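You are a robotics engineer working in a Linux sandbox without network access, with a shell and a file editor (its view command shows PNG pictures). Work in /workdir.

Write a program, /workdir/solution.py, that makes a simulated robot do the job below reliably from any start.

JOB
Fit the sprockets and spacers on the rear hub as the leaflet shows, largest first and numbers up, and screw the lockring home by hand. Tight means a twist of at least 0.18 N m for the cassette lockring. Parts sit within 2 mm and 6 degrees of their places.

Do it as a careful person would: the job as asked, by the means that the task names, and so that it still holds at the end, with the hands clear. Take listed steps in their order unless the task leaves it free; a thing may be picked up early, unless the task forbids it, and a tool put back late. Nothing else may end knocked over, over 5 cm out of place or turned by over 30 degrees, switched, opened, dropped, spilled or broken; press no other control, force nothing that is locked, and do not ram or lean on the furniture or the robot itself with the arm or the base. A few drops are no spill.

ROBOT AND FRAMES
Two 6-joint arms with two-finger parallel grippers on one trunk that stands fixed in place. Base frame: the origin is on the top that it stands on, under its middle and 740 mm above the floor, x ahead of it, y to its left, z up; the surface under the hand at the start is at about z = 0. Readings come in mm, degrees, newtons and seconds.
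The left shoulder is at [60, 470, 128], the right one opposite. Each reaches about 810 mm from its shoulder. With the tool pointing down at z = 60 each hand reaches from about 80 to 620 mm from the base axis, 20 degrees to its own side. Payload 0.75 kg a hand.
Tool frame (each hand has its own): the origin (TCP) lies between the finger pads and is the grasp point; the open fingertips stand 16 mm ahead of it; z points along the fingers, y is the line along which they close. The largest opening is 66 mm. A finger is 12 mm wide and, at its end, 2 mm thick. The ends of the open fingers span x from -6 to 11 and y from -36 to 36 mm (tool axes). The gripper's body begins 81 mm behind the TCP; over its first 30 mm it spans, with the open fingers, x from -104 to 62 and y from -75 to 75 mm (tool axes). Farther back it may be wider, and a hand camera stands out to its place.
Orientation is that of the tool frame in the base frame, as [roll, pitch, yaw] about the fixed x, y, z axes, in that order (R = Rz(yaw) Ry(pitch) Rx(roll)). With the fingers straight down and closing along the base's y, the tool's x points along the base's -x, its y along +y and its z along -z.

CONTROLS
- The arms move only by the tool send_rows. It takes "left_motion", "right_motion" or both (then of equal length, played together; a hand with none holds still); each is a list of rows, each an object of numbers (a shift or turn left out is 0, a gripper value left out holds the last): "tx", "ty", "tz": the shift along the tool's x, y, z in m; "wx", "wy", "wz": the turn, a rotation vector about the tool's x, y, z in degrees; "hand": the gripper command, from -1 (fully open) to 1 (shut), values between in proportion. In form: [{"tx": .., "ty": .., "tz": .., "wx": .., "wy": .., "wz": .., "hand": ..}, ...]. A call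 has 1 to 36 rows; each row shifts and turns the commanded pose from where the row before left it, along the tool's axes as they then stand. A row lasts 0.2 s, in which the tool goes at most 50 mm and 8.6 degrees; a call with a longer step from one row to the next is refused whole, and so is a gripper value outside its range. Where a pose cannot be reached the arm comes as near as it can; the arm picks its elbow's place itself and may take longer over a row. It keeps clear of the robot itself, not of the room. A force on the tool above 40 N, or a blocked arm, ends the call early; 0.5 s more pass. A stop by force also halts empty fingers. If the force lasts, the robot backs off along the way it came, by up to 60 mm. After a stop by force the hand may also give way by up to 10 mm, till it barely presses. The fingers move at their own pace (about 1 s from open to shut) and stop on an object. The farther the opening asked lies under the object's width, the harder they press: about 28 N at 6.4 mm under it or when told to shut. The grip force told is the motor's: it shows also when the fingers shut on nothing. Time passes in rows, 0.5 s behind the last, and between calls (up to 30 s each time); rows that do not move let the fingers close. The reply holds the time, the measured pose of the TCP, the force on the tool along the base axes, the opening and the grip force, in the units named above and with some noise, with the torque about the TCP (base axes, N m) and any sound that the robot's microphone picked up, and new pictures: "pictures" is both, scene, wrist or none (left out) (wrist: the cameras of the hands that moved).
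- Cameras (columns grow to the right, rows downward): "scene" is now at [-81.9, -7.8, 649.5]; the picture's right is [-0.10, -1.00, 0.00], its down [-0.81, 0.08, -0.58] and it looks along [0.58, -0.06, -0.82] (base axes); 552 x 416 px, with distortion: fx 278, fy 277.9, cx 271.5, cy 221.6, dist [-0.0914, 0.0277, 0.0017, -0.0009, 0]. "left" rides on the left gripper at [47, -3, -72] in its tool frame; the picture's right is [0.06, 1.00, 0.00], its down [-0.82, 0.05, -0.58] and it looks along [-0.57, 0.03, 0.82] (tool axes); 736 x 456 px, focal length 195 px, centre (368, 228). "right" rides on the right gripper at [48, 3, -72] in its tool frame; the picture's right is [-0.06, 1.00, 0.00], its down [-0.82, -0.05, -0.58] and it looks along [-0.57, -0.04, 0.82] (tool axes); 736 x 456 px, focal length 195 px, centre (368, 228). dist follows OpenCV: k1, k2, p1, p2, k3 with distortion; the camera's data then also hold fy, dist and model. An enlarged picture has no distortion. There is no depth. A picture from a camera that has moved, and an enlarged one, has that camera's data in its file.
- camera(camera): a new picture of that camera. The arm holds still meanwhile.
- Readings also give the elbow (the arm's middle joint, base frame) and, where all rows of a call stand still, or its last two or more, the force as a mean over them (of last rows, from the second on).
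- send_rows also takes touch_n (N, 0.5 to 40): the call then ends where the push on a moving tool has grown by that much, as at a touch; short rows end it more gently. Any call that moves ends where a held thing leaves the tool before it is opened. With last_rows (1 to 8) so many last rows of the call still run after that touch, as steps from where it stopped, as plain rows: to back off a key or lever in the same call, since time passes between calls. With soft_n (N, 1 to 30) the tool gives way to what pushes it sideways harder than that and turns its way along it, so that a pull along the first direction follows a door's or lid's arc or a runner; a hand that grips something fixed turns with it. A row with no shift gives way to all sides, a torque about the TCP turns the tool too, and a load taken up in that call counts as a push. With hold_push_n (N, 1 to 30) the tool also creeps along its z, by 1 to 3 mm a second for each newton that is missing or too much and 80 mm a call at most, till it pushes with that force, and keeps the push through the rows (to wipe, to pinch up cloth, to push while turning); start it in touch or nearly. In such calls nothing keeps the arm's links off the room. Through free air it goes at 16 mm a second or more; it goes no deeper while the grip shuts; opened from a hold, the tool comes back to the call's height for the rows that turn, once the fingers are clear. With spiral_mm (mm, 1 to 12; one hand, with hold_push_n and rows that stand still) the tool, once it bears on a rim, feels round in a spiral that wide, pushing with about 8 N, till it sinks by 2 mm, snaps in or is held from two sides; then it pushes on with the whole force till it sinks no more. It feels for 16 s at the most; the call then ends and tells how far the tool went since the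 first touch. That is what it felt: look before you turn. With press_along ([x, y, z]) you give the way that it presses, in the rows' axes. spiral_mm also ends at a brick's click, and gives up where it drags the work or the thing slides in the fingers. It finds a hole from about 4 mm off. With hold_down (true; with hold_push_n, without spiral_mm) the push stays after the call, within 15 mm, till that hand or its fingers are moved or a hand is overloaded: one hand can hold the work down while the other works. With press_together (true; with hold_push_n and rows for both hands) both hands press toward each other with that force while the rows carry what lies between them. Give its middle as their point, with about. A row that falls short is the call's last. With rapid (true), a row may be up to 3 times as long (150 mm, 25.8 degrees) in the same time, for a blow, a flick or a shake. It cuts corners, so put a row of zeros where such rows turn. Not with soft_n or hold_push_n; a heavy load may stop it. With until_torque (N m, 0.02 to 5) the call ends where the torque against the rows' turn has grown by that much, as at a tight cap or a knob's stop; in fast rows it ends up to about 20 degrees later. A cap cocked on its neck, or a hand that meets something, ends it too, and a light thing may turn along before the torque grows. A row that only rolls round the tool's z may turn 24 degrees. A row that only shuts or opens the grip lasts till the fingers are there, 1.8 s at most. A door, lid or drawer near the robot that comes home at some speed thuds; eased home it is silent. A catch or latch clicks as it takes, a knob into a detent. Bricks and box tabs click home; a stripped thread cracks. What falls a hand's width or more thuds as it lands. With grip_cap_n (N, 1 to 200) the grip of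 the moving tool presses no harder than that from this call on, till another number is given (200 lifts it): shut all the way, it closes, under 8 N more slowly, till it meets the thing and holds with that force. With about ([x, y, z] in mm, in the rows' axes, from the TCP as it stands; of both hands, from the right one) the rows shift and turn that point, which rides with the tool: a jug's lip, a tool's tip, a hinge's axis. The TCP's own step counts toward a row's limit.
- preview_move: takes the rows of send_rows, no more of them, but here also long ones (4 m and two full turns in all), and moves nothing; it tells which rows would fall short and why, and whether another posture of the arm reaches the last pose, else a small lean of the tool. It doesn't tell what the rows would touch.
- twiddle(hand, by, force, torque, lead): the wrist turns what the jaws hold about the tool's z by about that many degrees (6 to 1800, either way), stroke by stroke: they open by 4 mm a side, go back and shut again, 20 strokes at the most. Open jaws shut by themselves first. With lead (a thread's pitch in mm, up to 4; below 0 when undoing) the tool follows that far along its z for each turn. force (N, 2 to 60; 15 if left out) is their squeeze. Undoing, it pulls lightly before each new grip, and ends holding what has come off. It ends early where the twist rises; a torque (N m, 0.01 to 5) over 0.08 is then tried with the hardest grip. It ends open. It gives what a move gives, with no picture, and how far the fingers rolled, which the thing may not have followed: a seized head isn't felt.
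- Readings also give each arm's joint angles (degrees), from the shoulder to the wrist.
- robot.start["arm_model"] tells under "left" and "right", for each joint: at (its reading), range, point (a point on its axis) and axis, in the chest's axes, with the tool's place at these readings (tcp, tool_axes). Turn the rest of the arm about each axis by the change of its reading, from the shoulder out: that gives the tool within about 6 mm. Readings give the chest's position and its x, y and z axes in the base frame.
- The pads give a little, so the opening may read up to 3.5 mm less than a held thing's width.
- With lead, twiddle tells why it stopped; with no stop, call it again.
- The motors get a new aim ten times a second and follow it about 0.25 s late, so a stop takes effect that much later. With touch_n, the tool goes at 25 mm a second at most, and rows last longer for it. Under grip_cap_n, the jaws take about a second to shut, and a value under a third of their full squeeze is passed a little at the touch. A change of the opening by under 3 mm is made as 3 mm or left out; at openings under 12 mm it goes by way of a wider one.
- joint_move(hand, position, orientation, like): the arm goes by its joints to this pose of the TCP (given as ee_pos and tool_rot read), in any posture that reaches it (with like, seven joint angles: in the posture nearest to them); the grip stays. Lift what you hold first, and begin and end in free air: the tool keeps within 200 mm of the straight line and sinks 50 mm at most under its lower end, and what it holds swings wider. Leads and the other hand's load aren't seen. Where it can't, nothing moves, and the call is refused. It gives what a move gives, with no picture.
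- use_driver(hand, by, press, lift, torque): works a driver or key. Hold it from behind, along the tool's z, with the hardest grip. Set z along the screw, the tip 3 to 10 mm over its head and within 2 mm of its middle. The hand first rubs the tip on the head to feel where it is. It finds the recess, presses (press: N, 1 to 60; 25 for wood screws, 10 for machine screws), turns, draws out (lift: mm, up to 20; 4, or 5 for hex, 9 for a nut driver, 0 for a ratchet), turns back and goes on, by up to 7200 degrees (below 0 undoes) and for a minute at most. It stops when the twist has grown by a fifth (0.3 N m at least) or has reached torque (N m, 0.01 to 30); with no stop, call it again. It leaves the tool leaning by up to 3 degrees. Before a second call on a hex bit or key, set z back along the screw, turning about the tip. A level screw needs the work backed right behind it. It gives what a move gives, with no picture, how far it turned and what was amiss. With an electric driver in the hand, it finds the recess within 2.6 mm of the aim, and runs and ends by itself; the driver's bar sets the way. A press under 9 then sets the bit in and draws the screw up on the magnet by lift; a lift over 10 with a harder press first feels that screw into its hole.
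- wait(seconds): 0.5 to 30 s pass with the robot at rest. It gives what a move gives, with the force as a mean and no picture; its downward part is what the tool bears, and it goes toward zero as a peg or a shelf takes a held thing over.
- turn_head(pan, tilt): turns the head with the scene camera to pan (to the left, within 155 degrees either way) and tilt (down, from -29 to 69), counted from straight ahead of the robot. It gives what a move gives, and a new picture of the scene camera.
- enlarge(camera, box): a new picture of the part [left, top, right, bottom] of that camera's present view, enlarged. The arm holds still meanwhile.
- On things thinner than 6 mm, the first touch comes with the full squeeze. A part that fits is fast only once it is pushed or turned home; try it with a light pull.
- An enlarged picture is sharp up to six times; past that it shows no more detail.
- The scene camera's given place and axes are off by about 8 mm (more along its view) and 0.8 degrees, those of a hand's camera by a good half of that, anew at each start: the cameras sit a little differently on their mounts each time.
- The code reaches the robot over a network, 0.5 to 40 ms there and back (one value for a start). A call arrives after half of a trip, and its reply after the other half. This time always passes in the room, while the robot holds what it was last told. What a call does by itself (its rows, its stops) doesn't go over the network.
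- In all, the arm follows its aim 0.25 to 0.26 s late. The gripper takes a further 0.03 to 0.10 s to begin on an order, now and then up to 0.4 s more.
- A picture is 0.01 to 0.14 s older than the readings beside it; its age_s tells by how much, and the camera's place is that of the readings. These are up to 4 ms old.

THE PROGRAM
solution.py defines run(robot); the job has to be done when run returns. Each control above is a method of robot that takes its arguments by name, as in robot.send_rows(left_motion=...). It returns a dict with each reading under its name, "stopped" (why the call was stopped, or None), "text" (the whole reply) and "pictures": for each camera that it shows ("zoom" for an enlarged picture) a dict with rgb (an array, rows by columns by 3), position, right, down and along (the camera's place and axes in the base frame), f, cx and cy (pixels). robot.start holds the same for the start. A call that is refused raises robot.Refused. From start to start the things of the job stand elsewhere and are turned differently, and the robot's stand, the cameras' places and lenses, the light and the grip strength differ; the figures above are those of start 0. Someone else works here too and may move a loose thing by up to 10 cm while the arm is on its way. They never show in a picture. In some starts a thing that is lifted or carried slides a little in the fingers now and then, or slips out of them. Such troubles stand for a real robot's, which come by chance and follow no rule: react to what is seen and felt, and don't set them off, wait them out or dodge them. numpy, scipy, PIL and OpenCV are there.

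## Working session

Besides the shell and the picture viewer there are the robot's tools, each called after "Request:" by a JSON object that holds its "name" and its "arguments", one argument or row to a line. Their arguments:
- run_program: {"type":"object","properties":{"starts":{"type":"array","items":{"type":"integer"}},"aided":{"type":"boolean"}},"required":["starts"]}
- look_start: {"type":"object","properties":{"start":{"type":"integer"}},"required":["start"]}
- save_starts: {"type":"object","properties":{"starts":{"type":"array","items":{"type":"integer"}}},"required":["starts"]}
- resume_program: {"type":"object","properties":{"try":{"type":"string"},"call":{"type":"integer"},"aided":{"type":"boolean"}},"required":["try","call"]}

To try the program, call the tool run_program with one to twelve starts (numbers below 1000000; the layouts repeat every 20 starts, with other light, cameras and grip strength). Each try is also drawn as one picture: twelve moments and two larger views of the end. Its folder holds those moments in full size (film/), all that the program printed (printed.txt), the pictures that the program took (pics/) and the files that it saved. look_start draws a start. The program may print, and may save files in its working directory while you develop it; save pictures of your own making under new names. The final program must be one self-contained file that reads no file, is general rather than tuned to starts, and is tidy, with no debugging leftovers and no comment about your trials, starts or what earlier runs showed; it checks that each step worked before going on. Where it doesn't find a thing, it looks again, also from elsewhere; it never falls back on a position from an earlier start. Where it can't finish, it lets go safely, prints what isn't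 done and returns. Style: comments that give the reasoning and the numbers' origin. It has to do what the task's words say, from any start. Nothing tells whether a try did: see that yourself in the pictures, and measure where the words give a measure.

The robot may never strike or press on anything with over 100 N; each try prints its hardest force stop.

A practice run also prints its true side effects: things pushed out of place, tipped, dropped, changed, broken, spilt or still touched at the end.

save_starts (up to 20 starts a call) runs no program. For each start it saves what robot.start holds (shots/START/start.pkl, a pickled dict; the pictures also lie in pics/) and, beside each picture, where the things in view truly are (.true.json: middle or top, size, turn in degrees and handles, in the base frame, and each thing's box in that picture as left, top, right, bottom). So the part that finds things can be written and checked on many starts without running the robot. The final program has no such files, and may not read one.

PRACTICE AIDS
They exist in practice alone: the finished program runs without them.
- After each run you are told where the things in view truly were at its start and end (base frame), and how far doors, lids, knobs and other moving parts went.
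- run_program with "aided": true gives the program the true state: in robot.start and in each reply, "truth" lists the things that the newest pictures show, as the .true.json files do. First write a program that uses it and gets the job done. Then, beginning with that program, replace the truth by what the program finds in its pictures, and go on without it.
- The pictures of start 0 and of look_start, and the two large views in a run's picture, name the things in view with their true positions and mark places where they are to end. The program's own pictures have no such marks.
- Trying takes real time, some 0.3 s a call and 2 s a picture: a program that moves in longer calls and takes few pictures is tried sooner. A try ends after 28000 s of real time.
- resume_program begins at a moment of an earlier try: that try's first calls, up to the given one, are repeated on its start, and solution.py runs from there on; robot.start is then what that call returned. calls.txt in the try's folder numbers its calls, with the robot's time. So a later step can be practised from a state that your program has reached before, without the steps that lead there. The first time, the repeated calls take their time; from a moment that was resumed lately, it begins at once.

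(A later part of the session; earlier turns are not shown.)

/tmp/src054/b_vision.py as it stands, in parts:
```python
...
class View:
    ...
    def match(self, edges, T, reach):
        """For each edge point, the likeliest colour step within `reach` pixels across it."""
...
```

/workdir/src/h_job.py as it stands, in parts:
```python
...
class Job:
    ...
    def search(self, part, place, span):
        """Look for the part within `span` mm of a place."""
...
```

```bash
cd /workdir && sed -n 1,380p src/h_job.py
```

```text
# ---------------------------------------------------------------------------
# The job
# ---------------------------------------------------------------------------

class Failure(Exception):
    """The job cannot be finished."""


# A held ring waits so far short of a post's axis, beside it and above it, tilted by so many degrees.
POISED = (-2.8, 0, 9, 7)


def steps(corners, counts):
    """The rows of a path through these corners, with so many rows from each to the next."""
    corners = np.array(corners, float)
    return np.vstack([np.linspace(a, b, n + 1)[1:] for a, b, n in zip(corners, corners[1:], counts)])


def take(arm, part, grip, heading):
    """Come down on the part and shut the fingers."""
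    def at(ahead, above):
        return grip.at(part.pose, heading, ahead, above)
    if grip.wedged:
        settle(arm, at(7, 22), 1.0, 3)
        settle(arm, at(7, 0), 1.2, 1.2)
        arm.through([at(ahead, 0) for ahead in np.linspace(6, -2.5, 8)])
    else:
        settle(arm, at(0, 11), 1.0, 3)
        settle(arm, at(0, 0), 1.2, 1.0)
    arm.grip(0)
    hold = Hold(grip, part.pose, heading)
    hold.ring = inverse(arm.tool()) @ part.pose
    return hold


class Job:
    def __init__(self, robot):
        self.robot = robot
        self.arms = {side: Arm(robot, side) for side in ("right", "left")}
        self.arm = None  # the one at work
        self.parts = cassette()
        self.hub = flat_pose(*HUB_PLACE, HUB_TOP)
        self.board = None  # its pose in the base frame
        self.before = None  # a picture of it from before the part in hand was touched

    def use(self, side):
        """Go on with this arm, the other one standing aside."""
        if self.arm and self.arm.side != side:
            park(self.arm)
        self.arm = self.arms.get(side)

    def sides(self, preferred):
        return sorted(self.arms, key=lambda side: side != preferred)

    def others(self, part):
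        return [other for other in self.parts if other is not part]

    def relief(self, part):
        return Relief(self.others(part), self.board)

    # Finding things

    def scene(self):
        """A picture of the table with both arms out of the way."""
        self.use(None)
        return self.robot.camera(camera="scene")["pictures"]["scene"]

    def survey(self, picture=None):
        """Find the board with the head's camera, then calibrate both hands against it."""
        for pan, tilt in ((0, 55), (0, 45), (25, 55), (-25, 55), (0, 65)):
            picture = picture or self.robot.turn_head(pan=pan, tilt=tilt)["pictures"]["scene"]
            merit, board = find_board(picture)
            picture = None
            # The board scores 0.6 to 0.9, as the arms hide more or less of it.
            if merit < 0.45:
                continue
            for arm in self.arms.values():
                arm.board = board
                park(arm, False)
            known = []
            for arm in self.arms.values():
                known.append(calibrate(arm))
                park(arm)
            if all(known):
                self.arm, self.board = None, board
                return
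        raise Failure("the work board is not found")

    def find(self, part):
        """See where a part is: first where it should be, then all over the board and round it."""
        if part.pose[2, 3] > 100:
            found = apart(part.pose, self.hub) < 60 and self.look_on_hub(part)
        elif apart(part.pose, part.home) < 15:
            found = self.look_at_home(part)
        else:
            found = self.search(part, part.pose[:2, 3], 15)
        if found:
            return
        picture = self.scene()
        merit, board = find_board(picture)
        if merit > 0.45 and (apart(board, self.board) > 12 or abs(yaw_of(board) - yaw_of(self.board)) > 5 * DEG):
            self.survey(picture)  # the board itself has been shifted
            if self.look_at_home(part):
                return
        # Where the head's camera sees a change, and within the 10 cm by which someone may have moved the part.
        # Then everywhere, for that camera does not see behind the hub or under other parts.
        places = [(place, 33) for place in changes(self.before, picture, self.board, part)]
        places.insert(1, (part.home[:2, 3], 105))
        sweep = [np.array([x, y]) for x in (-80, 70) for y in (-220, -110, 0, 110, 220)]
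        places += [(place, 84) for place in sorted(sweep, key=lambda place: np.linalg.norm(place - part.pose[:2, 3]))]
        if not any(self.search(part, place, span) for place, span in places):
            raise Failure("the %s is not found" % part.name)

    def hover(self, part, place):
        """Look at a place from just over it, with the hand set to take the part there."""
        self.use(part.side)
        place = flat_pose(*place[:3, 3], yaw_of(part.pose))
        travel(self.arm, part.grip.at(place, self.headings(part, place)[0], 0, 28), hand=hand_for(part.grip.open))
        return self.arm.look_at(apply(place, UP * part.thickness), part.reach + 12)

    def look_at_home(self, part):
        view = self.hover(part, part.home)
        fit = see_at_home(view, part)
        note(view, part.shape, fit, 'located')  # dbg
        if fit.share > 0.62:
            if part.strayed:
                fit, part.flipped = see_side(view, part, fit)
            part.pose = flat_pose(*fit.pose[:2, 3], part.home[2, 3] - part.boss * part.flipped, yaw_of(fit.pose))
            return True
        return self.accept(part, view, scattered(part.home, spread((5, 5, 2), (7, 7, 0)), 4000) @ part.home)

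    def look_on_hub(self, part):
        """Look for the part on the hub, from close by and then from high above."""
        return (self.shows_on_hub(part, self.hover(part, self.hub))
                or self.overlook(self.hub[:2, 3], part.side)
                and self.shows_on_hub(part, self.arm.look_at(self.hub[:3, 3], part.reach + 12)))

    def shows_on_hub(self, part, view):
        self.hub = see_hub(view, self.hub)
        fit = see_on_hub(view, part, self.hub)
        note(view, part.shape, fit, 'SEATED', part.seat)  # dbg
        # Seated, a sprocket stands steel on steel and may show only a third of its outline; a wrong
        # fit finds a tenth.  Higher up it may hang askew, so there a free fit has the first say.
        seated = fit.pose[2, 3] < part.seat + 2
        askew = scattered(self.hub, spread((4, 4, 4), (9, 9, 0)), 6000) @ self.hub
        if fit.share < (0.27 if seated else 0.7) and self.accept(part, view, askew):
            return True
        if fit.share < (0.27 if seated else 0.35):
            return False
        part.pose = fit.pose
        return True

    def accept(self, part, view, poses):
        """Take the part to be near one of these poses, if it shows there and is not one of its likes."""
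        fit = see_anyhow(view, part, poses)
        flipped = part.flipped
        if fit.share > 0.35 and fit.pose[2, 3] < 100:
            fit, flipped = see_side(view, part, fit)
        note(view, part.shape, fit, 'anyhow', flipped, truth(part))  # dbg
        mistaken = any(np.linalg.norm((fit.pose - other.pose)[:3, 3]) < (2.5 if apart(other.pose, self.hub) < 5 else 12)
                       for other in self.others(part))
        if fit.share < 0.5 or mistaken or not -6 - part.boss < fit.pose[2, 3] < HUB_TOP + 15:
            return False
        part.pose, part.flipped = fit.pose, flipped
        return True

    def overlook(self, place, preferred):
        """Bring a hand's camera high over a place, or as near to that as an arm gets.  True if one does."""
        for share, side in itertools.product((1, 0.8, 0.6), self.sides(preferred)):
            arm = self.arms[side]

            def poses(heading):
                # Leaning this little, the camera sees what is right below it clear of the fingers.
                axes = hand_axes(heading, 10 * DEG, True)
                return [pose(np.r_[share * place, 285] - axes @ arm.mount[:3, 3], axes)]
            try:
                heading = heading_for(arm, poses, azimuth(arm, place) if share == 1 else np.arctan2(*place[::-1]))
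                if Relief([], self.board).clearance(*poses(heading), 66) > 0:
                    self.use(side)
                    travel(arm, *poses(heading), hand=-1.0)
                    return True
            except Trouble:
                pass
        return False

    def search(self, part, place, span):
        """Look for the part within `span` mm of a place."""
        own = part.side if abs(place[1]) < 60 else "left" if place[1] > 0 else "right"
        if not self.overlook(place, own):
            return False
        relief = self.relief(part)
        ground = np.r_[place, min(relief.under(place), RIB_TOP)]
        if apply(inverse(self.arm.tool() @ self.arm.seat()), ground)[2] < 60:
            return False
        view = self.arm.look_at(ground, span + part.reach + 10)
        ROBOT.note('overview', cam=view.camera, place=place, span=span, board=self.board, part=part.name, truth=truth(part), others=[p.pose for p in self.parts], hidden=view.hidden > 0)  # dbg
        stacks = resting_poses(part, place, span, relief)
        poses = np.vstack(stacks)
        merit = np.concatenate([view.score(part.rough, stack, 3.2 * view.scale(ground)) for stack in stacks])
        for other in self.others(part):
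            merit[apart(poses, other.pose) < 9] = -np.inf
        for _ in range(2):
            best = poses[merit.argmax()]
            near = apart(poses, best) < 12
            if self.accept(part, self.arm.look_at(best[:3, 3], part.reach + 15), poses[near]):
                return True
            merit[near] = -np.inf
        return False

    # Taking and leaving

    def headings(self, part, place):
        """The hand's headings for taking the part at a place and for putting it on the hub."""
        arm, grip = self.arm, part.grip

        def at_place(heading):
            return [grip.at(place, heading), aloft(grip.at(place, heading))]

        def at_hub(heading):
            hold = Hold(grip, np.eye(4), heading)
            return [hold.over(self.hub, 0, 0, -7, 0), hold.over(self.hub, 0, 0, 24, 9)]
        on_hub = apart(place, self.hub) < 15
        if isinstance(part, Lockring):
            # On the hub the wrist is near one end of its range, so that a whole stroke lies ahead.
            # On the mat, at -40 degrees, the cassette stands in a corner of the gripper's cross.
            second = azimuth(arm, HUB_PLACE) + 75 * DEG
            return second if on_hub else heading_for(arm, at_place, -40 * DEG), second
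        # The arm gives most evenly when it slides the part at this angle to its own plane.
        preferred = azimuth(arm, HUB_PLACE) + arm.sign * 36 * DEG
        if part.teeth:
            turned = yaw_of(place)
            second = heading_for(arm, lambda heading: at_place(heading + turned) + at_hub(heading), preferred)
            return second + turned, second
        second = heading_for(arm, at_hub, preferred)
        # At -8 degrees the fingers pass between the ribs that carry a spacer.
        return second if on_hub else heading_for(arm, at_place, -8 * DEG), second

    def watch(self, part):
        """See that the part is still in the fingers, and how it lies there."""
        arm, hold = self.arm, part.hold
        if not hold.holds(arm):
            raise Trouble("the fingers are not holding the %s" % part.name)
        guess = arm.tool() @ hold.ring
        view = arm.look_at(guess[:3, 3], part.reach + 8)
        fit = see_in_hand(view, part, guess, arm.tool() @ pose(hold.grip.pad))
        note(view, part.shape, fit, 'held', 'moved', twist_between(guess, fit.pose) / spread(1, 1), arm.opening)  # dbg
        if fit.share > 0.45:
            spin = 0.0 if part.teeth else yaw_of(inverse(fit.pose) @ guess)
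            hold.ring = inverse(arm.tool()) @ fit.pose @ flat_pose(0, 0, 0, spin)
        return view

    def pick(self, part, heading, fussy):
        """Take the part in its proper grip and lift it.  A doubtful grip is given up before lifting."""
        arm, grip = self.arm, part.grip
        part.hold = take(arm, part, grip, heading)
        self.watch(part)
        slip = inverse(part.hold.meant) @ part.hold.ring
        log('   grip: depth %.1f tilt %.1f' % (slip[2, 3], tilt_of(slip) / DEG), arm.opening)  # dbg
        # A wedged part squirts out where the fingers have shut more than 0.7 mm farther.
        if grip.wedged and arm.opening < grip.width - 0.7:
            raise Trouble("the %s is not wedged deep enough" % part.name)
        if fussy and not grip.wedged and not (grip.play[0] < slip[2, 3] < grip.play[1] and tilt_of(slip) < 5 * DEG):
            raise Trouble("the %s sits badly in the fingers" % part.name)
        arm.move(raised(arm.tool(), 25), 10)
        rise(arm)
        self.watch(part)
        if fussy and not grip.wedged and (inverse(part.hold.meant) @ part.hold.ring)[2, 3] < grip.play[0] - 1:
            raise Trouble("the %s has slid down in the fingers" % part.name)

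    def let_go(self, part):
        arm, hold = self.arm, part.hold
        part.pose, part.hold = arm.tool() @ hold.ring, None
        hold.grip.release(arm, 25)
        if hold.grip.wedged:
            # The fingers cannot open any wider, so it may have stayed wedged between them.
            guess = arm.tool() @ hold.ring
            fit = Fit([(arm.look_at(guess[:3, 3], part.reach + 8), part.shape)], guess, spread(3, 6), REACHES)
            log('  wedged still? %.2f' % fit.share)  # dbg
            if fit.share > 0.5:
                part.hold = hold
                arm.grip(0)
                raise Trouble("the %s sticks in the fingers" % part.name)

    def rests(self, part, relief):
        """Where the part can be set down: on its peg or in its place, or else on a free patch of the mat."""
        patch = np.vstack([circle(radius, 0, 24).points for radius in (part.reach + 3, part.reach / 2)])
        places = [np.array([x, y, BOARD_TOP]) for x in range(-100, 101, 20) for y in range(-240, 241, 20)]
        free = [place for place in places if np.all(relief.under(place + patch) == BOARD_TOP)]
        own = np.r_[part.home[:2, 3], PEG_TOP if part.home[2, 3] == RIB_TOP else BOARD_TOP]
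        return [own] + sorted(free, key=lambda place: np.linalg.norm(place - own))

    @staticmethod
    def rest_for(part, arm, hold, relief, places, margin):
        """The first pose at one of these places that the hand can bring the part to, with so many mm and degrees to spare."""
        for place, heading in itertools.product(places, sorted(range(-188, 172, 30), key=abs)):
            post = flat_pose(*place, heading * DEG - hold.bearing)
            if part.teeth and place[2] == PEG_TOP:
                if heading != -8:
                    continue
                post = flat_pose(*place)
            tool = hold.over(post, 0, 0, 3, 0)
            if (relief.clearance(tool, hold.grip.width + 8) > margin - 3
                    and reaches(arm, [tool, aloft(hold.over(post, 0, 0, 0, 7))], margin * DEG)):
                return post
        return None

    def put_back(self, part):
        """Set the held part down in its own place, or as near to that as this hand can."""
        arm, hold, relief = self.arm, part.hold, self.relief(part)
        own, *free = self.rests(part, relief)
        # It may have swung too far in the fingers to be levelled; setting it down then swings it back.
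        as_seen, as_meant = hold.ring, pose(hold.ring[:3, 3], hold.meant[:3, :3])
        for places, hold.ring in itertools.product(([own], free), (as_seen, as_meant)):
            post = self.rest_for(part, arm, hold, relief, places, 1)
            if post is not None:
                break
        else:
            hold.ring = as_seen
            raise Trouble("the %s cannot be set down" % part.name)
        travel(arm, hold.over(post, 0, 0, 25, 0))
        if hold.ring is as_seen:
            self.watch(part)
        # Upside down, its rim is its lowest part.  Where a finger is in the bore, that may be lower still.
        lowest = part.boss * part.flipped
        if hold.grip.side:
            lowest = min(lowest, (inverse(hold.ring) @ np.r_[hold.grip.pad, 1])[2])
        if post[2, 3] < PEG_TOP:
            arm.move(hold.over(post, 0, 0, 6 - lowest, 0), 5)
            arm.through([hold.over(post, 0, 0, above - lowest, 0) for above in np.linspace(5, -2, 6)])
        elif hold.grip.side and not isinstance(part, Cluster):
            # That finger would stand on the peg; the bore is 4 mm wider and drops over it by itself.
            settle(arm, hold.over(post, 0, 0, 1 - lowest, 0), 0.7, 1.0)
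        else:
            post = raised(post, -lowest)
            arm.move(hold.over(post, *POISED), 5)
            self.slide_on(part, post)
        log('  put back', fmt(post), fmt(hold.against(post, arm.tool())))  # dbg
        self.let_go(part)

    def stray_grip(self, part):
        """The arm, grip and heading that clear the surroundings best, and if may be let the part be brought home."""
        relief = self.relief(part)

        def merit(grip, heading):
            clear = min(relief.clearance(grip.at(part.pose, heading, 0, above), grip.open) for above in (0, 10, 25))
            lean = tilt_of(grip.at(part.pose, heading) @ pose(axes=np.diag([1, -1, -1])))
            return min(clear, 1.0) - lean + 0.2 * grip.depth if clear > -3.5 else -np.inf
        grips = part.stray_grips() + [part.grip] * bool(part.flipped and apart(part.pose, part.home) < 4)
        choices = [(merit(grip, heading), grip, heading) for grip in grips for heading in np.arange(0, 360, 15) * DEG]
        choices = sorted((choice for choice in choices if choice[0] > -np.inf), key=lambda choice: -choice[0])
        # A part that is to be turned over changes hands, so there the other hand goes first.
        sides = self.sides(part.side)[::-1 if part.flipped else 1]
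        own = self.rests(part, relief)[:1]
        for homeward, (worth, grip, heading), side in itertools.product((not part.flipped, False), choices, sides):
            arm, goals = self.arms[side], [grip.at(part.pose, heading), aloft(grip.at(part.pose, heading, 0, 30))]
            if reaches(arm, goals, 5 * DEG) and not (
                    homeward and self.rest_for(part, arm, Hold(grip, part.pose, heading), relief, own, 6) is None):
                log('  stray grip', side, fmt(grip.tool), 'heading %.0f merit %.1f' % (heading / DEG, worth), homeward)  # dbg
                return arm, grip, heading
        raise Failure("the %s lies where the hand cannot take it" % part.name)

    def meeting(self, part, taker):
        """Where the hand can hold the part on edge between the arms, and the taker's grip and heading there."""
        giver, hold, relief = self.arm, part.hold, self.relief(part)
        own = self.rests(part, relief)[:1]
        grips = [grip for grip in part.stray_grips() if grip.depth == max(grip.depth for grip in part.stray_grips())]
        choices = []
        for slope, spin in itertools.product((90, 60, 120), range(0, 360, 30)):
            axes = turn((-taker.sign * slope * DEG, 0, 0)) @ turn(UP * spin * DEG)
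            ring = inverse(self.board) @ pose((300, 0, 300), axes)
            giving = ring @ inverse(hold.ring @ part.reversal())
            if not reaches(giver, [giving, pose(-60 * ring[:3, 2]) @ giving], 10 * DEG):
                continue
            for grip, heading in itertools.product(grips, np.arange(0, 360, 30) * DEG):
                gaps = np.linalg.norm(hold.grip.fingers(giving)[:, None] - grip.fingers(grip.at(ring, heading)), axis=-1)
                # A finger is 12 mm wide.
                if gaps.min() > 19 and reaches(taker, [grip.at(ring, heading, 0, above) for above in (0, 90)], 10 * DEG):
                    choices.append((giving, grip, heading))
```

```bash
cd /workdir && sed -n 381,745p src/h_job.py; cat dev/log.py dev/rl.py dev/show.py dev/x25.py
```

```text
                    if self.rest_for(part, taker, Hold(grip, ring, heading), relief, own, 6) is not None:
                        return choices[-1]
            if len(choices) > 60:
                break
        if not choices:
            raise Trouble("the hands cannot meet")
        return choices[0]

    def turn_over(self, part):
        """Pass a part that is held upside down to the other hand, which takes it from its other side."""
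        giver, given = self.arm, part.hold
        taker, = (arm for arm in self.arms.values() if arm is not giver)
        giving, grip, heading = self.meeting(part, taker)
        travel(giver, giving)
        self.watch(part)
        ring, idle = giver.tool() @ given.ring @ part.reversal(), (taker, grip)
        log('  meeting', fmt(ring), giver.q / DEG, fmt(grip.tool))  # dbg
        try:
            part.flipped = False
            travel(taker, grip.at(ring, heading, 0, 90), hand=hand_for(grip.open))
            taker.move(grip.at(ring, heading, 0, 35), 15)
            view = taker.look_at(ring[:3, 3], part.reach + 15)
            fit = see_in_hand(view, part, ring, ring)
            note(view, part.shape, fit, 'offered', twist_between(ring, fit.pose) / spread(1, 1), taker.q / DEG)  # dbg
            # The cluttered room behind it spoils some of its edges.
            if fit.share < 0.3:
                raise Trouble("the other hand does not see the %s" % part.name)
            part.pose = see_side(view, part, fit)[0].pose
            taken = take(taker, part, grip, heading)
            log('  passed', taker.opening, taker.force, giver.force)  # dbg
            if not taken.holds(taker):
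                raise Trouble("the other hand has missed the %s" % part.name)
            self.arm, part.hold, idle = taker, taken, (giver, given.grip)
            taken.taken_at = 0.0
        finally:
            part.flipped = self.arm is giver
            idle[1].release(idle[0], 60)
            park(idle[0])
        self.watch(part)

    def fetch(self, part):
        """Bring a part that has strayed back to its place, where it can be taken in the proper grip."""
        for _ in range(3):
            arm, grip, heading = self.stray_grip(part)
            self.use(arm.side)
            travel(arm, grip.at(part.pose, heading, 0, 30), hand=hand_for(grip.open))
            before = part.pose
            poses = scattered(before, spread(3, (10, 10, 0)), 4000) @ before
            if not self.accept(part, arm.look_at(before[:3, 3], part.reach + 12), poses):
                raise Trouble("the %s is not where it seemed to be" % part.name)
            change = inverse(before) @ part.pose
            if np.linalg.norm(change[:3, 3]) < 4 and tilt_of(change) < 6 * DEG:
                break
        part.hold, part.strayed = take(arm, part, grip, heading), True
        log('  taken', arm.opening, arm.force, fmt(inverse(grip.at(part.pose, heading)) @ arm.tool()))  # dbg
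        arm.move(grip.at(part.pose, heading, 0, 25), 10)
        self.watch(part)
        if part.flipped:
            self.turn_over(part)
        self.put_back(part)

    def free(self, part):
        """After a step has broken off, get the hand empty without letting the part fall, and rise."""
        for set_down in (self.take_back, self.take_back, self.lower, None):
            try:
                if part.hold and set_down and part.hold.holds(self.arm):
                    set_down(part)
                if part.hold:
                    self.let_go(part)
                if self.arm:
                    rise(self.arm)
                return
            except Trouble as trouble:
                log('  free:', trouble)  # dbg
        raise Failure("the hand does not come free")

    def take_back(self, part):
        """Put the held part back, unless it is not lifted yet or hangs on the hub."""
        self.watch(part)
        held = self.arm.tool() @ part.hold.ring
        hangs = apart(held, self.hub) < 3 and held[2, 3] < HUB_TOP + 2
        if held[2, 3] > part.hold.taken_at + 6 and not hangs:
            self.put_back(part)

    def lower(self, part):
        """Lower the held part to whatever is under it."""
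        arm, relief = self.arm, self.relief(part)
        underside = apply(arm.tool() @ part.hold.ring, part.underside())
        gap = min(np.min(underside[:, 2] - relief.under(underside)), relief.clearance(arm.tool(), arm.opening))
        if gap > 2:
            arm.move(raised(arm.tool(), 1 - gap), 15)

    # Putting parts on the hub

    def slide_on(self, part, post):
        """Work the held part, poised over a post, down onto it.

        The bore has but tenths of a millimetre of play on the hub, less than the arm can aim for.
        So the part comes down tilted and short of the axis, and is slid on until the low side of
        its bore nests against the post and it sinks.  Then it is levelled and stirred down.
        """
        arm, hold, command = self.arm, part.hold, POISED

        def press(corners, counts):
            nonlocal command
            arm.through([hold.over(post, *row) for row in steps([command] + corners, counts)])
            command = corners[-1]
            log('  press ', fmt(hold.against(post, arm.tool())), np.array(command), arm.force)  # dbg
            return hold.against(post, arm.tool())[:3, 3]
        x, y, z = press([(POISED[0], 0, -4, 7)], [7])
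        # Friction holds the part 2 to 4 mm behind the command, so each push makes up for the last.
        ahead, across = -0.8, 0.0
        for tilt in (7, 6, 4.5, 3, 1.5):
            if z < -2.5 or x > 1.5:
                break
            ahead = min(ahead + max(0.6 - x, 0.8), 6.5)
            across = np.clip(across - 1.2 * (y - np.clip(y, -0.4, 0.4)), -3, 3)
            x, y, z = press([(ahead, across, -4, tilt)], [6 if tilt == 7 else 4])
        depth = -7
        for stir in (1, 2.5, 1.5):
            x, y = np.clip((x, y), -1, 1)
            x, y, z = press([(x + 1, y, depth + 1, 0), (x, y + stir, depth + 0.5, 0), (x - stir, y, depth, 0),
                             (x, y - stir, depth, 0), (x, y, depth, 0)], [4, 3, 3, 3, 2])
            if z < -2.5:
                break
            # The joints' friction may take up most of the push.  A part held by its wall bears no more.
            if arm.force[2] < 7 and not hold.grip.side:
                depth -= 4

    def thread(self, part, heading):
        """Get the held part over the top of the hub."""
        arm, hold = self.arm, part.hold

        def post():
            return part.post(self.hub[:3, 3], heading - hold.bearing)
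        travel(arm, hold.over(post(), POISED[0], 0, 24, POISED[3]))
        for _ in range(5):
            log('  attempt ')  # dbg
            arm.move(hold.over(post(), *POISED), 5)
            self.hub = see_hub(self.watch(part), self.hub)
            self.slide_on(part, post())
            self.watch(part)
            where = hold.against(post(), arm.tool())
            if where[2, 3] < -1.7:
                log('  on', fmt(where))  # dbg
                return
            if hold.grip.side and tilt_of(where) > 3.5 * DEG and np.linalg.norm(where[:2, 3]) < 1.5:
                log('  cocked', fmt(where))  # dbg
                return  # it is cocked on the hub; pulling would strip it from the fingers, pressing frees it
            self.lift_off(part)
            # A part that has slid up in the fingers cannot go on, for they stand on the parts below.
            slip = inverse(hold.meant) @ hold.ring
            if tilt_of(slip) > 15 * DEG or (slip[2, 3] > hold.grip.play[1] + 1 and not hold.grip.wedged):
                break
        arm.move(raised(arm.tool(), 10), 10)
        raise Trouble("the %s does not go on" % part.name)

    def lift_off(self, part):
        """Lift the held part off the hub's top, rocking it if it has caught there."""
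        arm, hold = self.arm, part.hold
        for rock in (0, 2, 3):
            start = arm.tool() @ hold.ring
            arm.through([raised(start, 12 * t) @ pose(axes=turn(np.r_[polar(rock * DEG, 12 * t), 0])) @ inverse(hold.ring)
                         for t in np.linspace(0.1, 1, 10)])
            if (arm.tool() @ hold.ring)[2, 3] > HUB_TOP + 3:
                return
            self.watch(part)
        raise Trouble("the %s sticks on the hub" % part.name)

    def press_home(self, part):
        """Press down a part that hangs on the hub, with a fingertip on either side and one on its high side."""
        self.use(part.side)
        arm = self.arm
        opening = np.clip(2 * part.radius - 12, 36.5, 62)
        grip = Grip((-4, 0, part.thickness), opening, 10)
        level = flat_pose(*self.hub[:2, 3], part.pose[2, 3])
        heading = azimuth(arm, HUB_PLACE)
        if tilt_of(part.pose) > 2 * DEG:
            heading += wrapped(np.arctan2(part.pose[1, 2], part.pose[0, 2]) + np.pi / 2 - heading, np.pi)
        heading = heading_for(arm, lambda heading: [grip.at(level, heading, 0, above) for above in (-8, 40)], heading)
        travel(arm, grip.at(level, heading, 0, 20), hand=hand_for(opening))
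        settle(arm, grip.at(level, heading, 0, 10), 0.7, 3)
        corners = [(0, 0, 10, 0), (0, 0, -5, 0), (1.5, 0, -7, 5), (0, 1.5, -7, 0), (-1.5, 0, -8, -5), (0, -1.5, -8, 0), (0, 0, -8, 0)]
        arm.through([grip.at(flat_pose(x, y, z) @ level, heading + twist * DEG)
                     for x, y, z, twist in steps(corners, [10, 3, 3, 3, 3, 2])])
        log('  pressed home', tips_of(arm.tool()), arm.force)  # dbg
        arm.move(raised(arm.tool(), 30), 10)

    def fit(self, part):
        """Get a sprocket or spacer onto its seat, from wherever it is."""
        self.before, pressed = None, False
        for attempt in range(14):
            log('== ' if attempt == 0 else '-- ', part.name, truth(part))  # dbg
            try:
                self.before = self.before or self.scene()
                self.find(part)
                on_hub, height = apart(part.pose, self.hub) < 3, part.pose[2, 3]
                if on_hub and height < part.seat + 2 and tilt_of(part.pose) < 4 * DEG:
                    part.pose = flat_pose(*self.hub[:2, 3], part.seat)
                    return
                if on_hub and (not pressed or height < HUB_TOP - 6):
                    pressed = True
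                    self.press_home(part)
                elif self.handy(part):
                    pressed = False
                    self.use(part.side)
                    first, second = self.headings(part, part.pose)
                    travel(self.arm, part.grip.at(part.pose, first, 0, 28), hand=hand_for(part.grip.open))
                    self.pick(part, first, attempt < 3)
                    self.thread(part, second)
                    self.let_go(part)
                else:
                    self.fetch(part)
            except Trouble as trouble:
                log('TROUBLE', trouble)  # dbg
                self.free(part)
        raise Failure("the %s does not get onto its seat" % part.name)

    def handy(self, part):
        """Whether the part lies so that its proper grip can take it."""
        near = min(apart(part.pose, self.hub), apart(part.pose, part.home)) < 7
        return near and tilt_of(part.pose) < 12 * DEG and not part.flipped

    # The lockring

    def start_ring(self, ring):
        """Set the held lockring on the hub and stir it, pressing, until it is centred in the thread."""
        arm, hold = self.arm, ring.hold
        post = flat_pose(*self.hub[:3, 3], self.headings(ring, self.hub)[1] - hold.bearing)
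        travel(arm, hold.over(post, 0, 0, 5.5, 0))
        self.watch(ring)
        # The wrist turns it about its own axis, so it has to sit square in the fingers.
        if tilt_of(inverse(hold.meant) @ hold.ring) > 5 * DEG:
            raise Trouble("the lockring has slid askew in the fingers")
        settle(arm, hold.over(post, 0, 0, 4, 0), 0.5, 1.5)
        corners = [(0, 0, 4), (0, 0, -4), (1.5, 0, -5), (0, 1.5, -5), (-1.5, 0, -5), (0, -1.5, -5), (0, 0, -5)]
        arm.through([hold.over(post, *row, 0) for row in steps(corners, [14, 2, 2, 2, 2, 2])])
        log('  down ', fmt(hold.against(post, arm.tool())), arm.force)  # dbg

    def unsnag(self, limit):
        """Pressed down, the lockring may snag short of home.  Eased back and pulled with some 7 N, it passes."""
        arm = self.arm
        arm.roll(6, 2)
        start = arm.tool()
        for lift in (3, 5, 7, 9):
            arm.through([raised(start, lift)])
            log('  pull  ', lift, arm.force, tips_of(arm.tool()))  # dbg
            if arm.force[2] < -7:
                break
        # The pull must end before the fingers slip round, or they slide off upward.  A stop ends it.
        if not arm.roll(-np.clip((arm.q[5] - limit) / DEG, 12, 50), 1.5, until_torque=0.15):
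            arm.relax()
        log('  passed', '%.0f' % ((arm.q[5] - limit) / DEG - 155), arm.reply['stopped'], arm.force, tips_of(arm.tool()))  # dbg

    def strain(self, limit):
        """Turn on in small steps, the wrist no farther than `limit`.  True once three have been tight."""
        arm = self.arm
        width, strained = arm.opening, 0
        for _ in range(12):
            # Fingers that slip round for long walk off the ring.
            if strained == 3 or arm.q[5] < limit or abs(arm.opening - width) > 1:
                break
            if arm.roll(-4, 1, rest=3):
                raise Trouble("the hand was stopped while tightening")
            # The reading includes the wrist's own friction, under 0.1 N m, on top of the 0.18 N m asked for.
            strained += arm.reply[arm.side + "_moment"][2] > 0.28
            log('  tight ', '%.0f' % ((arm.q[5] - limit) / DEG - 155), arm.reply['left_moment'], arm.force, arm.opening)  # dbg
        return strained == 3

    def stroke(self, ring):
        """Turn the held lockring clockwise as far as it goes, let go and turn back.  True if it stood firm."""
        arm, firm = self.arm, False
        start = arm.q[5]
        if arm.roll(-160, 5, until_torque=0.15):
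            log('  stop   ', '%.0f' % ((arm.q[5] - start) / DEG), arm.force, arm.reply['left_moment'], arm.opening)  # dbg
            self.unsnag(start - 155 * DEG)
            firm = self.strain(start - 155 * DEG)
        log('  turned ', '%.0f' % ((arm.q[5] - start) / DEG), arm.force, arm.reply['left_moment'], arm.opening)  # dbg
        ring.pose, ring.hold = flat_pose(*(arm.tool() @ ring.hold.ring)[:3, 3]), None
        arm.relax()
        arm.grip(54)
        if tips_of(arm.tool())[2] < HUB_TOP:
            arm.move(raised(arm.tool(), 6), 10)
        arm.roll((start - arm.aim[5]) / DEG, 20)
        return firm

    def regrip(self, ring, heading):
        """Take hold of the lockring where it stands in the thread."""
        arm = self.arm
        ring.pose = flat_pose(*ring.pose[:3, 3])
        goal = ring.grip.at(ring.pose, heading)
        if stride(twist_between(arm.tool(), goal)) > 25 or apart(arm.tool(), goal) > 5:
            travel(arm, raised(goal, 6), hand=hand_for(54))
        settle(arm, goal, 1.0, 1.4)
        # The fingertips have to be above the collared sprocket's top, and well under the lockring's.
        log('  grip ', tips_of(arm.tool()))  # dbg
        if not ring.seat + 7 < tips_of(arm.tool())[2] < ring.pose[2, 3] + ring.thickness - 2.4:
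            raise Trouble("the fingers do not get level with the lockring")
        arm.grip(0)
        ring.hold = Hold(ring.grip, ring.pose, heading)
        if abs(arm.opening - ring.grip.width) > 2:
            raise Trouble("the fingers have missed the lockring")

    def lock(self, ring):
        """Screw the lockring home.  A stroke of 160 degrees takes it 0.47 mm down; it has some 5 mm to go."""
        self.before, firm, in_view = None, 0, False
        for attempt in range(50):
            log('== ' if attempt == 0 else '-- ', ring.name, truth(ring))  # dbg
            try:
                self.before = self.before or self.scene()
                if not (in_view and self.see_ring(ring)):
                    self.find(ring)
                in_view = False
                caught = apart(ring.pose, self.hub) < 3 and ring.pose[2, 3] < HUB_TOP - 1.2
                # A snag feels like home, so the ring has to stand firm in two grips running.
                if firm == 2:
                    if caught and ring.pose[2, 3] < ring.seat + 2:
                        return
                    raise Failure("the lockring has gone tight before it is home")
                if not self.handy(ring):
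                    self.fetch(ring)
                    continue
                self.use(ring.side)
                heading = self.headings(ring, ring.pose)[0]
                if caught:
                    self.regrip(ring, heading)
                else:
                    travel(self.arm, ring.grip.at(ring.pose, heading, 0, 28), hand=hand_for(ring.grip.open))
                    self.pick(ring, heading, attempt < 3)
                    self.start_ring(ring)
                firm = firm + 1 if self.stroke(ring) else 0
                in_view = True
            except Trouble as trouble:
                log('TROUBLE', trouble)  # dbg
                self.free(ring)
        raise Failure("the lockring does not get tight")

    def see_ring(self, ring):
        """See the lockring from where a stroke has left the hand."""
        view = self.arm.look_at(self.hub[:3, 3], 35)
        self.hub = see_hub(view, self.hub)
        fit = see_on_hub(view, ring, self.hub)
        note(view, ring.shape, fit, 'ring')  # dbg
        if fit.share > 0.45:
            ring.pose = fit.pose
        return fit.share > 0.45


def run(robot):
    job = Job(robot)
    todo = list(job.parts)
    try:
        job.survey(robot.start["pictures"]["scene"])
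        while todo:
            (job.lock if isinstance(todo[0], Lockring) else job.fit)(todo[0])
            todo.pop(0)
    except (Failure, Trouble, robot.Refused) as reason:
        print("Not finished: %s.  Still to be fitted: %s." % (reason, ", ".join(part.name for part in todo)))
        log('FAILED', reason); LINES.append('FAILED %s' % reason)  # dbg
    try:
        if todo and todo[0].hold:
            job.free(todo[0])
        job.use(None)
    except (Failure, Trouble) as reason:
        print("The hand is not clear of the work: %s." % reason)

import pickle, time, traceback, base64
np.set_printoptions(precision=2, suppress=True, linewidth=170)
class Logged:
    def __init__(s, robot):
        s.r = robot; s.start = robot.start; s.Refused = robot.Refused; s.log = []; s.truth = {}; s.spacers = []; s.hook = None; s.add('start', {}, robot.start); s.notes = []
    def add(s, name, k, r):
        r = dict(r)
        T = r.get('truth') or []
        for t in T: s.truth[t['name']] = t
        if any('spacer' in t['name'] for t in T): s.spacers = [t for t in T if 'spacer' in t['name']]
        if r.get('pictures'): r['pictures'] = {c: dict(p, rgb=cv2.imencode('.png', np.ascontiguousarray(p['rgb']))[1]) for c, p in r['pictures'].items()}
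        s.log.append((name, k, r))
    def __getattr__(s, name):
        def f(**k):
            if s.hook: k = s.hook(name, k)
            r = getattr(s.r, name)(**k); s.add(name, k, r); return r
        return f
    def note(s, kind, **k): s.notes.append((len(s.log) - 1, kind, k))
    def save(s): pickle.dump((s.log, s.notes), open('log.pkl', 'wb'))
def truth(part):
    T = ROBOT.truth
    if 'cassette work board' not in T: return ''
    key = {'17': 'seventeen', '15': 'fifteen', '13': 'thirteen', 'co': 'collared', 'lo': 'lockring', 'sp': 'cluster'}.get(part.name[:2])
    b = np.array(T['cassette work board']['centre']) * [1, 1, 0]
    ts = [t for n, t in T.items() if key in n] if key else ROBOT.spacers
    return 'TRUE ' + ' '.join('(%d %d %d y%d t%d)' % (*(t['centre'] - b), t['yaw'] + 90, t['tilt']) for t in ts)
def fmt(T): return '[%.2f %.2f %.2f | %.1f %.1f %.1f]' % (*T[:3, 3], *(turn_vector(T @ flat_pose(0, 0, 0, -yaw_of(T)))[:2] / DEG if 0 else turn_vector((T @ flat_pose(0, 0, 0, -yaw_of(T)))[:3, :3])[:2] / DEG), yaw_of(T) / DEG)
LINES = []
def log(*a): LINES.append('%3d ' % (len(ROBOT.log) - 1) + ' '.join(map(str, a)))
def note(view, shape, fit, tag, *more):
    ROBOT.note('fit', cam=view.camera, shape=[(e.points, e.along, e.wall) for e in shape], pose=fit.pose, tag=tag, share=fit.share); log(' %-8s' % tag, fmt(fit.pose), 'sh %.2f' % fit.share, *more)
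whole = run
def run(robot):
    global ROBOT
    ROBOT = r = Logged(robot)
    try: experiment(r); log('DONE')
    except (Trouble, Failure) as e: log('FAILED', e)
    except Exception: log(traceback.format_exc()[-900:])
    finally: r.save(); open('lines.txt', 'w').write('\n'.join(LINES) + '\n'); print(LINES[-1])
def snapshot(job):
    return pickle.dumps(dict(arms={s: {k: v for k, v in a.__dict__.items() if k not in ('robot', 'reply')} for s, a in job.arms.items()}, side=job.arm and job.arm.side,
                             poses=[p.pose for p in job.parts], hub=job.hub, board=job.board))
def restore(robot, blob):
    d = pickle.loads(blob); job = Job.__new__(Job); job.robot = robot; job.parts = cassette(); job.arms = {}
    for s, a in d['arms'].items():
        job.arms[s] = arm = Arm.__new__(Arm); arm.__dict__.update(a); arm.robot = robot; arm.take(robot.start)
    job.arm = job.arms.get(d['side']); job.hub, job.board = d['hub'], d['board']
    for p, T in zip(job.parts, d['poses']): p.pose = T
    return job
import pickle,time,sys,glob
exec(''.join(open(f).read() for f in sorted(glob.glob('/workdir/src/[a-z]_*.py'))))
np.set_printoptions(precision=2,suppress=True,linewidth=190)
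class Rb: pass
def load(run):
    L,N=pickle.load(open(glob.glob(f'/workdir/runs/{run}*/log.pkl')[0],'rb'))
    for nm,k,r in L:
        for c,p in (r.get('pictures') or {}).items(): p['rgb']=cv2.imdecode(p['rgb'],1)
    rb=Rb();rb.start=L[0][2]
    return L,N,rb
def sheet(ims,cols=2,out='/tmp/a.png',w=736,gamma=1):
    ims=[cv2.resize((255*(np.clip(i,0,255)/255.)**gamma).astype(np.uint8),(w,w*456//736),interpolation=cv2.INTER_AREA) for i in ims]
    ims+=[ims[0]*0]*(-len(ims)%cols)
    cv2.imwrite(out,np.vstack([np.hstack(ims[j:j+cols]) for j in range(0,len(ims),cols)])[...,::-1])
def overlay(v,shape,T,img=None,col=(0,255,0)):
    img=v.rgb.astype(np.uint8).copy() if img is None else img
    for e in shape:
        px,n,ok=v.trace(e.outline(apply(inverse(T),v.camera[:3,3])),e.along,T)
        for u in px[ok]: cv2.circle(img,(int(round(u[0]*16)),int(round(u[1]*16))),14,col,-1,cv2.LINE_AA,4)
    return img
def state(N,name,rb=None):
    i,t,k=[n for n in N if n[1]=='state' and n[2]['name']==name][-1]
    arms=[]
    for d in pickle.loads(k['arms']):
        a=Arm.__new__(Arm);a.__dict__.update(d);arms.append(a)
    return i,arms,pickle.loads(k['more'])
exec(open('/workdir/dev/rl.py').read())
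L,N,rb=load(sys.argv[1])
zs=[i for i,(nm,k,r) in enumerate(L) if 'zoom' in (r.get('pictures') or {})]
a=sys.argv[2]
sel=eval('zs[%s]'%a) if ':' in a else [int(x) for x in a.split(',')]
w=int(sys.argv[3]) if len(sys.argv)>3 else 500
ims=[]
for i in sel:
    for p in L[i][2]['pictures'].values():
        img=(255*(p['rgb']/255.)**.7).astype(np.uint8).copy()
        for j,t,k in N:
            if j==i and t=='fit': overlay(View(p,k['cam']),[Edges(P,A,None,W) for P,A,W in k['shape']],k['pose'],img,(255,0,255) if k['tag']=='hub' else (0,255,0))
        cv2.putText(img,str(i),(5,30),0,1,(255,0,0),2);ims.append(img)
sheet(ims,cols=min(len(ims),max(1,1500//w)),w=w)
def experiment(robot):
    job = Job(robot); job.survey(robot.start["pictures"]["scene"])
    rng = np.random.default_rng(int(abs(robot.start['left_ee_pos'][0]) * 1000))
    for part in job.parts:
        log('## ', part.name)
        try:
            job.find(part)
            first, second = job.headings(part, part.pose)
            travel(job.arm, part.grip.at(part.pose, first, 0, 28), hand=hand_for(part.grip.open))
            job.pick(part, first, False)
            arm, hold = job.arm, part.hold
            post = part.post(job.hub[:3, 3], second - hold.bearing) @ flat_pose(0, 0, 0, rng.normal() * 5 * DEG)
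            if isinstance(part, Lockring): post = flat_pose(*job.hub[:3, 3], second - hold.bearing)
            travel(arm, hold.over(post, 0, 0, 20, 0))
            job.hub = see_hub(job.watch(part), job.hub)
            off = rng.normal(size=2) * (0.7 if part is job.parts[0] else 1.5)
            settle(arm, hold.over(post, *off, 3, 0), 0.6, 2)
            job.let_go(part); log('RELEASED', off)
        except Trouble as t:
            log('TROUBLE', t, truth(part)); job.free(part)
        (job.lock if isinstance(part, Lockring) else job.fit)(part)
    job.use(None)
```

```bash
cd /workdir && ls runs | tail -30; cat > dev/seated.py <<'E'
import glob,re,sys
for pat in sys.argv[1:]:
  for f in sorted(glob.glob('/workdir/runs/%s*/lines.txt'%pat)):
    part=None;out=[]
    for l in open(f):
        m=re.match(r'\s*(\d+) (==|--|##) +(\S+)',l)
        if m: part=m.group(3)[:6]
        m=re.search(r'(\d+) +SEATED +\[(\S+) (\S+) (\S+) \| (\S+) (\S+) (\S+)\] sh (\S+) (\d+)',l)
        if m: out.append('%s:%+.1f/%s'%(part[:4],float(m.group(4))-float(m.group(9)),m.group(8)))
    print(f.split('/')[3],' '.join(out))
E
python3 dev/seated.py 046 047 048 049 05
```

```text
043_start48
044_start48
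045_start48
046_start23
046_start24
046_start25
046_start26
046_start28
046_start33
046_start35
046_start36
047_start36
048_start33
048_start36
049_start33
049_start36
050_start33
051_start48
052_start2
053_start0
053_start3
054_start36
054_start40
054_start42
054_start49
054_start51
054_start55
055_start12
055_start15
055_start4
046_start23 spro:+0.9/0.82 firs:+6.0/0.39 firs:-0.3/0.96 17-t:-0.1/0.70 seco:-0.1/1.00 15-t:-0.1/0.66 thir:-0.4/0.97 13-t:-0.6/0.79 coll:-0.7/0.77 lock:+1.3/0.86 lock:+1.1/0.77
046_start24 spro:+1.5/0.83 firs:+0.0/1.00 17-t:+0.1/0.42 seco:+0.2/1.00 15-t:-0.2/0.63 thir:-0.1/0.97 13-t:-0.2/0.63 coll:-0.5/0.60
046_start25 spro:+0.5/0.81 firs:-0.9/0.93 17-t:+0.2/0.56 seco:-0.6/1.00 15-t:+0.0/0.66 thir:-1.0/0.99 13-t:-0.2/0.75 coll:-0.6/0.60
046_start26 spro:+16.1/0.12 spro:+4.7/0.11 spro:+0.9/0.80 firs:-0.2/0.99 17-t:+0.9/0.61 seco:-0.4/1.00 15-t:+0.6/0.59 thir:-0.6/0.96 13-t:+0.4/0.69 coll:+0.3/0.64 lock:+1.0/0.81 lock:+0.7/0.83 lock:+0.8/0.80
046_start28 spro:+0.5/0.84 firs:-0.4/1.00 17-t:+0.1/0.64 seco:-0.5/1.00 15-t:+0.1/0.71 thir:-0.7/0.99 13-t:-0.3/0.72 coll:-0.8/0.71
046_start33 spro:+0.3/0.86 firs:-0.4/1.00 17-t:+0.2/0.44 seco:-0.5/1.00 15-t:+0.0/0.63 thir:-0.7/1.00 13-t:+4.1/0.27 13-t:-0.1/0.60 coll:-0.3/0.47 lock:+1.5/0.82
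046_start35 spro:+0.2/0.85 firs:-0.4/1.00 17-t:+0.5/0.61 seco:-0.6/1.00 15-t:+0.2/0.60 thir:-0.7/1.00 13-t:+0.0/0.56 coll:-0.4/0.49
046_start36 spro:+0.3/0.82 firs:-0.4/1.00 17-t:+14.7/0.08 17-t:+13.9/0.05 17-t:+0.1/0.61 seco:-0.6/1.00 15-t:-0.0/0.55 thir:-0.7/1.00 13-t:-0.3/0.67 coll:-0.5/0.64 lock:+4.2/0.80
047_start36 
048_start33 
048_start36 
049_start33 
049_start36 
050_start33 
051_start48 lock:+0.1/0.82
052_start2 17-t:+4.1/0.16 17-t:-1.2/0.17
053_start0 spro:+1.2/0.78 firs:-0.2/0.94
053_start3 spro:+0.7/0.83 firs:-0.3/0.99
054_start36 spro:+0.4/0.83 firs:-0.2/1.00 17-t:+0.6/0.63 seco:-0.5/1.00 15-t:+0.2/0.50 thir:-0.5/1.00 13-t:+0.1/0.69 coll:-0.2/0.60 lock:+4.1/0.83
054_start40 spro:+0.4/0.80 firs:-0.4/0.97 17-t:-0.2/0.75 seco:-0.5/1.00 15-t:-0.3/0.70 thir:-0.7/1.00 13-t:-0.7/0.70 coll:-1.2/0.71 lock:+0.8/0.84
054_start42 spro:+0.9/0.84 firs:+0.0/1.00 17-t:+0.0/0.58 seco:-0.1/0.99 15-t:-0.6/0.70 thir:-0.6/0.97 13-t:-0.6/0.68 coll:-0.7/0.59
054_start49 spro:+0.3/0.83 firs:-0.3/0.96 17-t:-0.3/0.58 seco:-0.5/1.00 15-t:-0.4/0.54 thir:-0.6/0.97 13-t:-0.6/0.68 coll:-0.8/0.69
054_start51 spro:+0.6/0.85 firs:-0.2/0.97 17-t:+0.3/0.50 seco:-0.2/1.00 15-t:+3.0/0.06 15-t:+12.7/0.13 15-t:+0.2/0.49 thir:-0.5/1.00 13-t:+0.0/0.56 coll:-0.3/0.55 lock:+4.8/0.83
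054_start55 spro:+0.5/0.82 firs:-0.3/0.96 17-t:+0.1/0.69 seco:-0.2/1.00 15-t:-0.1/0.55 thir:-0.2/1.00 13-t:-0.5/0.58 coll:-0.7/0.63
055_start12 spro:+6.2/0.15 spro:+13.4/0.17
055_start15 spro:+32.1/0.20 spro:+28.1/0.17 spro:+29.2/0.19 spro:+29.5/0.20 spro:+0.4/0.80 firs:+3.6/0.24 firs:+20.1/0.14 firs:-0.5/1.00 17-t:+0.4/0.59 seco:-1.9/0.28 15-t:+10.7/0.22 15-t:+10.0/0.23 15-t:-3.2/0.50 thir:+6.2/0.38 thir:+5.1/0.38 thir:-3.5/1.00 13-t:+5.4/0.11 13-t:-3.3/0.58 coll:-3.2/0.63 lock:+4.2/0.80 lock:+3.5/0.81 lock:+2.7/0.82 lock:+0.7/0.82
055_start4 spro:+29.5/0.13 spro:+0.3/0.82 firs:+13.2/0.88 firs:-0.6/1.00 17-t:+17.3/0.14 17-t:+15.0/0.17 17-t:+15.3/0.18 17-t:+16.4/0.14 17-t:+17.2/0.12 17-t:+15.5/0.13 17-t:+15.1/0.14 17-t:+16.5/0.15 17-t:+6.2/0.09 17-t:+17.6/0.12 17-t:+0.7/0.58 seco:-0.4/0.26 seco:-2.1/0.36 15-t:+7.5/0.22 15-t:+5.6/0.17 15-t:+0.6/0.64 thir:+8.8/0.17 thir:-0.5/1.00 13-t:+4.3/0.09 13-t:+0.2/0.66 coll:-1.4/0.15 coll:+0.1/0.13 coll:+3.2/0.20
```

```bash
cd /workdir && grep -n -A14 "## *second" runs/055_start15/lines.txt | cut -c1-200; grep -n -A14 "## *second" runs/055_start4/lines.txt | cut -c1-200; grep -n -A30 "## *collared" runs/055_start4/lines.txt | cut -c1-200
```

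```text
163:274 ##  second spacer
164-279  located  [-79.22 157.53 47.92 | -0.0 0.1 -0.0] sh 0.94
165-285  held     [-79.14 156.77 47.93 | -0.6 1.1 0.0] sh 0.89 moved [ 0.08 -0.77 -0.07 -0.61  1.09  0.  ] 40.5
166-285    grip: depth -0.8 tilt 1.5 40.5
167-288  held     [-82.66 158.95 182.71 | -3.4 -1.2 -0.3] sh 0.69 moved [ 0.11 -0.23  0.47 -2.45 -2.22 -0.19] 40.3
168-291  held     [31.34 0.24 169.86 | 3.3 1.2 -19.9] sh 0.89 moved [ 0.3  -0.05 -0.25  2.32  1.97  0.01] 40.3
169-291  hub      [30.85 0.86 153.00 | 0.0 0.0 -0.1] sh 0.69
170-299    not settled [1.2  0.02 0.81] [ 3.7 -7.4  1.1]
171-301 RELEASED [0.03 2.25]
172-301 ==  second spacer TRUE (-80 225 50 y0 t0) (31 4 150 y-18 t28) (31 1 135 y35 t0)
173-306  hub      [30.60 0.92 153.00 | 0.0 0.0 -0.1] sh 0.58
174-306  SEATED   [31.72 2.41 137.14 | 0.1 0.2 0.0] sh 0.28 139
175-306 ##  15-tooth sprocket
176-310  located  [-64.87 -115.01 48.28 | 0.0 0.0 -0.0] sh 0.97
177-315  held     [-64.47 -114.55 48.33 | -0.0 -0.0 0.3] sh 0.91 moved [ 0.4   0.46  0.33 -0.02 -0.02  0.34] 61.9
177:324 ##  second spacer
178-329  located  [-79.55 157.16 48.60 | -0.0 0.2 -0.1] sh 0.91
179-338  held     [-78.97 157.68 48.37 | -0.6 1.5 -0.1] sh 0.80 moved [ 0.58  0.53  0.37 -0.6   1.45 -0.04] 40.2
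180-338    grip: depth 1.0 tilt 1.5 40.2
181-341  held     [-81.81 158.07 183.83 | 0.3 5.8 -1.7] sh 0.79 moved [ 0.   -0.02 -0.41  1.12  4.15 -1.51] 40.2
182-344  held     [31.14 0.07 169.43 | -2.5 -4.0 -27.2] sh 0.80 moved [-0.78 -0.01 -4.92 -0.53 -4.81 -0.03] 40.2
183-344  hub      [30.47 0.02 153.00 | 0.0 -0.0 0.1] sh 0.66
184-351 RELEASED [ 1.08 -1.64]
185-351 ==  second spacer TRUE (-80 225 50 y0 t0) (31 -2 150 y-32 t28) (30 0 135 y-16 t0)
186-356  hub      [30.59 -0.02 152.99 | -0.0 -0.0 0.1] sh 0.77
187-356  SEATED   [29.06 -1.56 138.57 | -0.4 0.3 -0.0] sh 0.26 139
188-356  anyhow   [31.28 -1.72 148.54 | 24.8 14.2 -1.3] sh 0.69 False TRUE (-80 225 50 y0 t0) (31 -2 150 y-32 t28) (30 0 135 y-16 t0)
189-361   pressed home [ 32.73   0.72 146.22] [ 3.8 -6.9  0.8]
190-362 --  second spacer TRUE (-80 225 50 y0 t0) (32 -2 150 y-32 t27) (30 0 135 y-16 t0)
191-366  hub      [30.60 0.17 153.00 | -0.0 0.0 -0.0] sh 0.61
335:635 ##  collared sprocket
336-638  located  [-64.46 -209.13 49.21 | 0.0 0.1 0.1] sh 0.85
337-645  held     [-64.97 -208.61 49.19 | 0.3 0.7 0.4] sh 0.68 moved [-0.51  0.52  1.19  0.28  0.7   0.32] 45.8
338-645    grip: depth 1.8 tilt 0.9 45.8
339-648  held     [-66.31 -210.77 182.54 | -0.7 -0.8 0.2] sh 0.60 moved [-0.11 -0.13  0.56 -1.51 -1.87 -0.28] 45.8
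340-651  held     [31.39 2.72 173.06 | 0.8 2.2 5.4] sh 0.56 moved [-0.11  0.22 -0.63  1.07  1.94  0.32] 45.8
341-651  hub      [31.24 1.14 153.00 | -0.0 -0.0 0.0] sh 0.66
342-655 RELEASED [1.97 0.11]
343-655 ==  collared sprocket TRUE (32 3 154 y6 t10)
344-660  hub      [31.41 1.13 152.99 | -0.0 0.0 -0.2] sh 0.68
345-660  SEATED   [31.48 1.32 147.60 | 0.1 -0.2 -0.3] sh 0.15 149
346-660  anyhow   [32.81 1.91 152.72 | -7.4 6.7 5.1] sh 0.76 False TRUE (32 3 154 y6 t10)
347-666   pressed home [ 33.73  -1.61 158.47] [-4.2 -8.3  2.3]
348-667 --  collared sprocket TRUE (30 2 155 y5 t1)
349-671  hub      [31.39 0.97 152.99 | -0.0 -0.0 -0.0] sh 0.81
350-671  SEATED   [30.87 0.74 149.12 | -0.6 -0.1 1.6] sh 0.13 149
351-671  anyhow   [30.53 -0.09 141.40 | -13.4 -16.7 9.3] sh 0.25 False TRUE (30 2 155 y5 t1)
352-674  hub      [31.55 1.52 153.00 | -0.0 -0.0 -0.1] sh 0.77
353-674  SEATED   [31.12 1.79 152.23 | 0.4 -1.2 2.3] sh 0.20 149
354-674  anyhow   [29.16 -0.08 137.66 | -12.0 -8.3 -145.3] sh 0.26 False TRUE (30 2 155 y5 t1)
355-676    change [95.  2.] 33
356-676    change [83. 38.] 8
357-676    change [131. -10.] 7
358-676    change [122.  29.] 4
359-680  anyhow   [63.62 -14.88 36.77 | 6.2 -4.7 37.5] sh 0.20 False TRUE (30 2 155 y5 t1)
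360-681  anyhow   [62.61 20.31 157.75 | 10.5 -22.5 101.0] sh 0.20 False TRUE (30 2 155 y5 t1)
361-685  anyhow   [-64.53 -209.90 25.85 | -1.4 0.3 65.0] sh 0.24 False TRUE (30 2 155 y5 t1)
362-686  anyhow   [-63.67 -120.36 54.06 | -0.4 27.6 5.4] sh 0.20 False TRUE (30 2 155 y5 t1)
363-690  anyhow   [61.83 44.64 30.25 | -5.6 -2.6 -89.8] sh 0.13 False TRUE (30 2 155 y5 t1)
364-691  anyhow   [50.71 18.70 32.43 | 4.1 -4.7 87.6] sh 0.15 False TRUE (30 2 155 y5 t1)
365-695  anyhow   [96.76 8.97 141.74 | 8.2 -39.1 140.9] sh 0.25 False TRUE (30 2 155 y5 t1)
```

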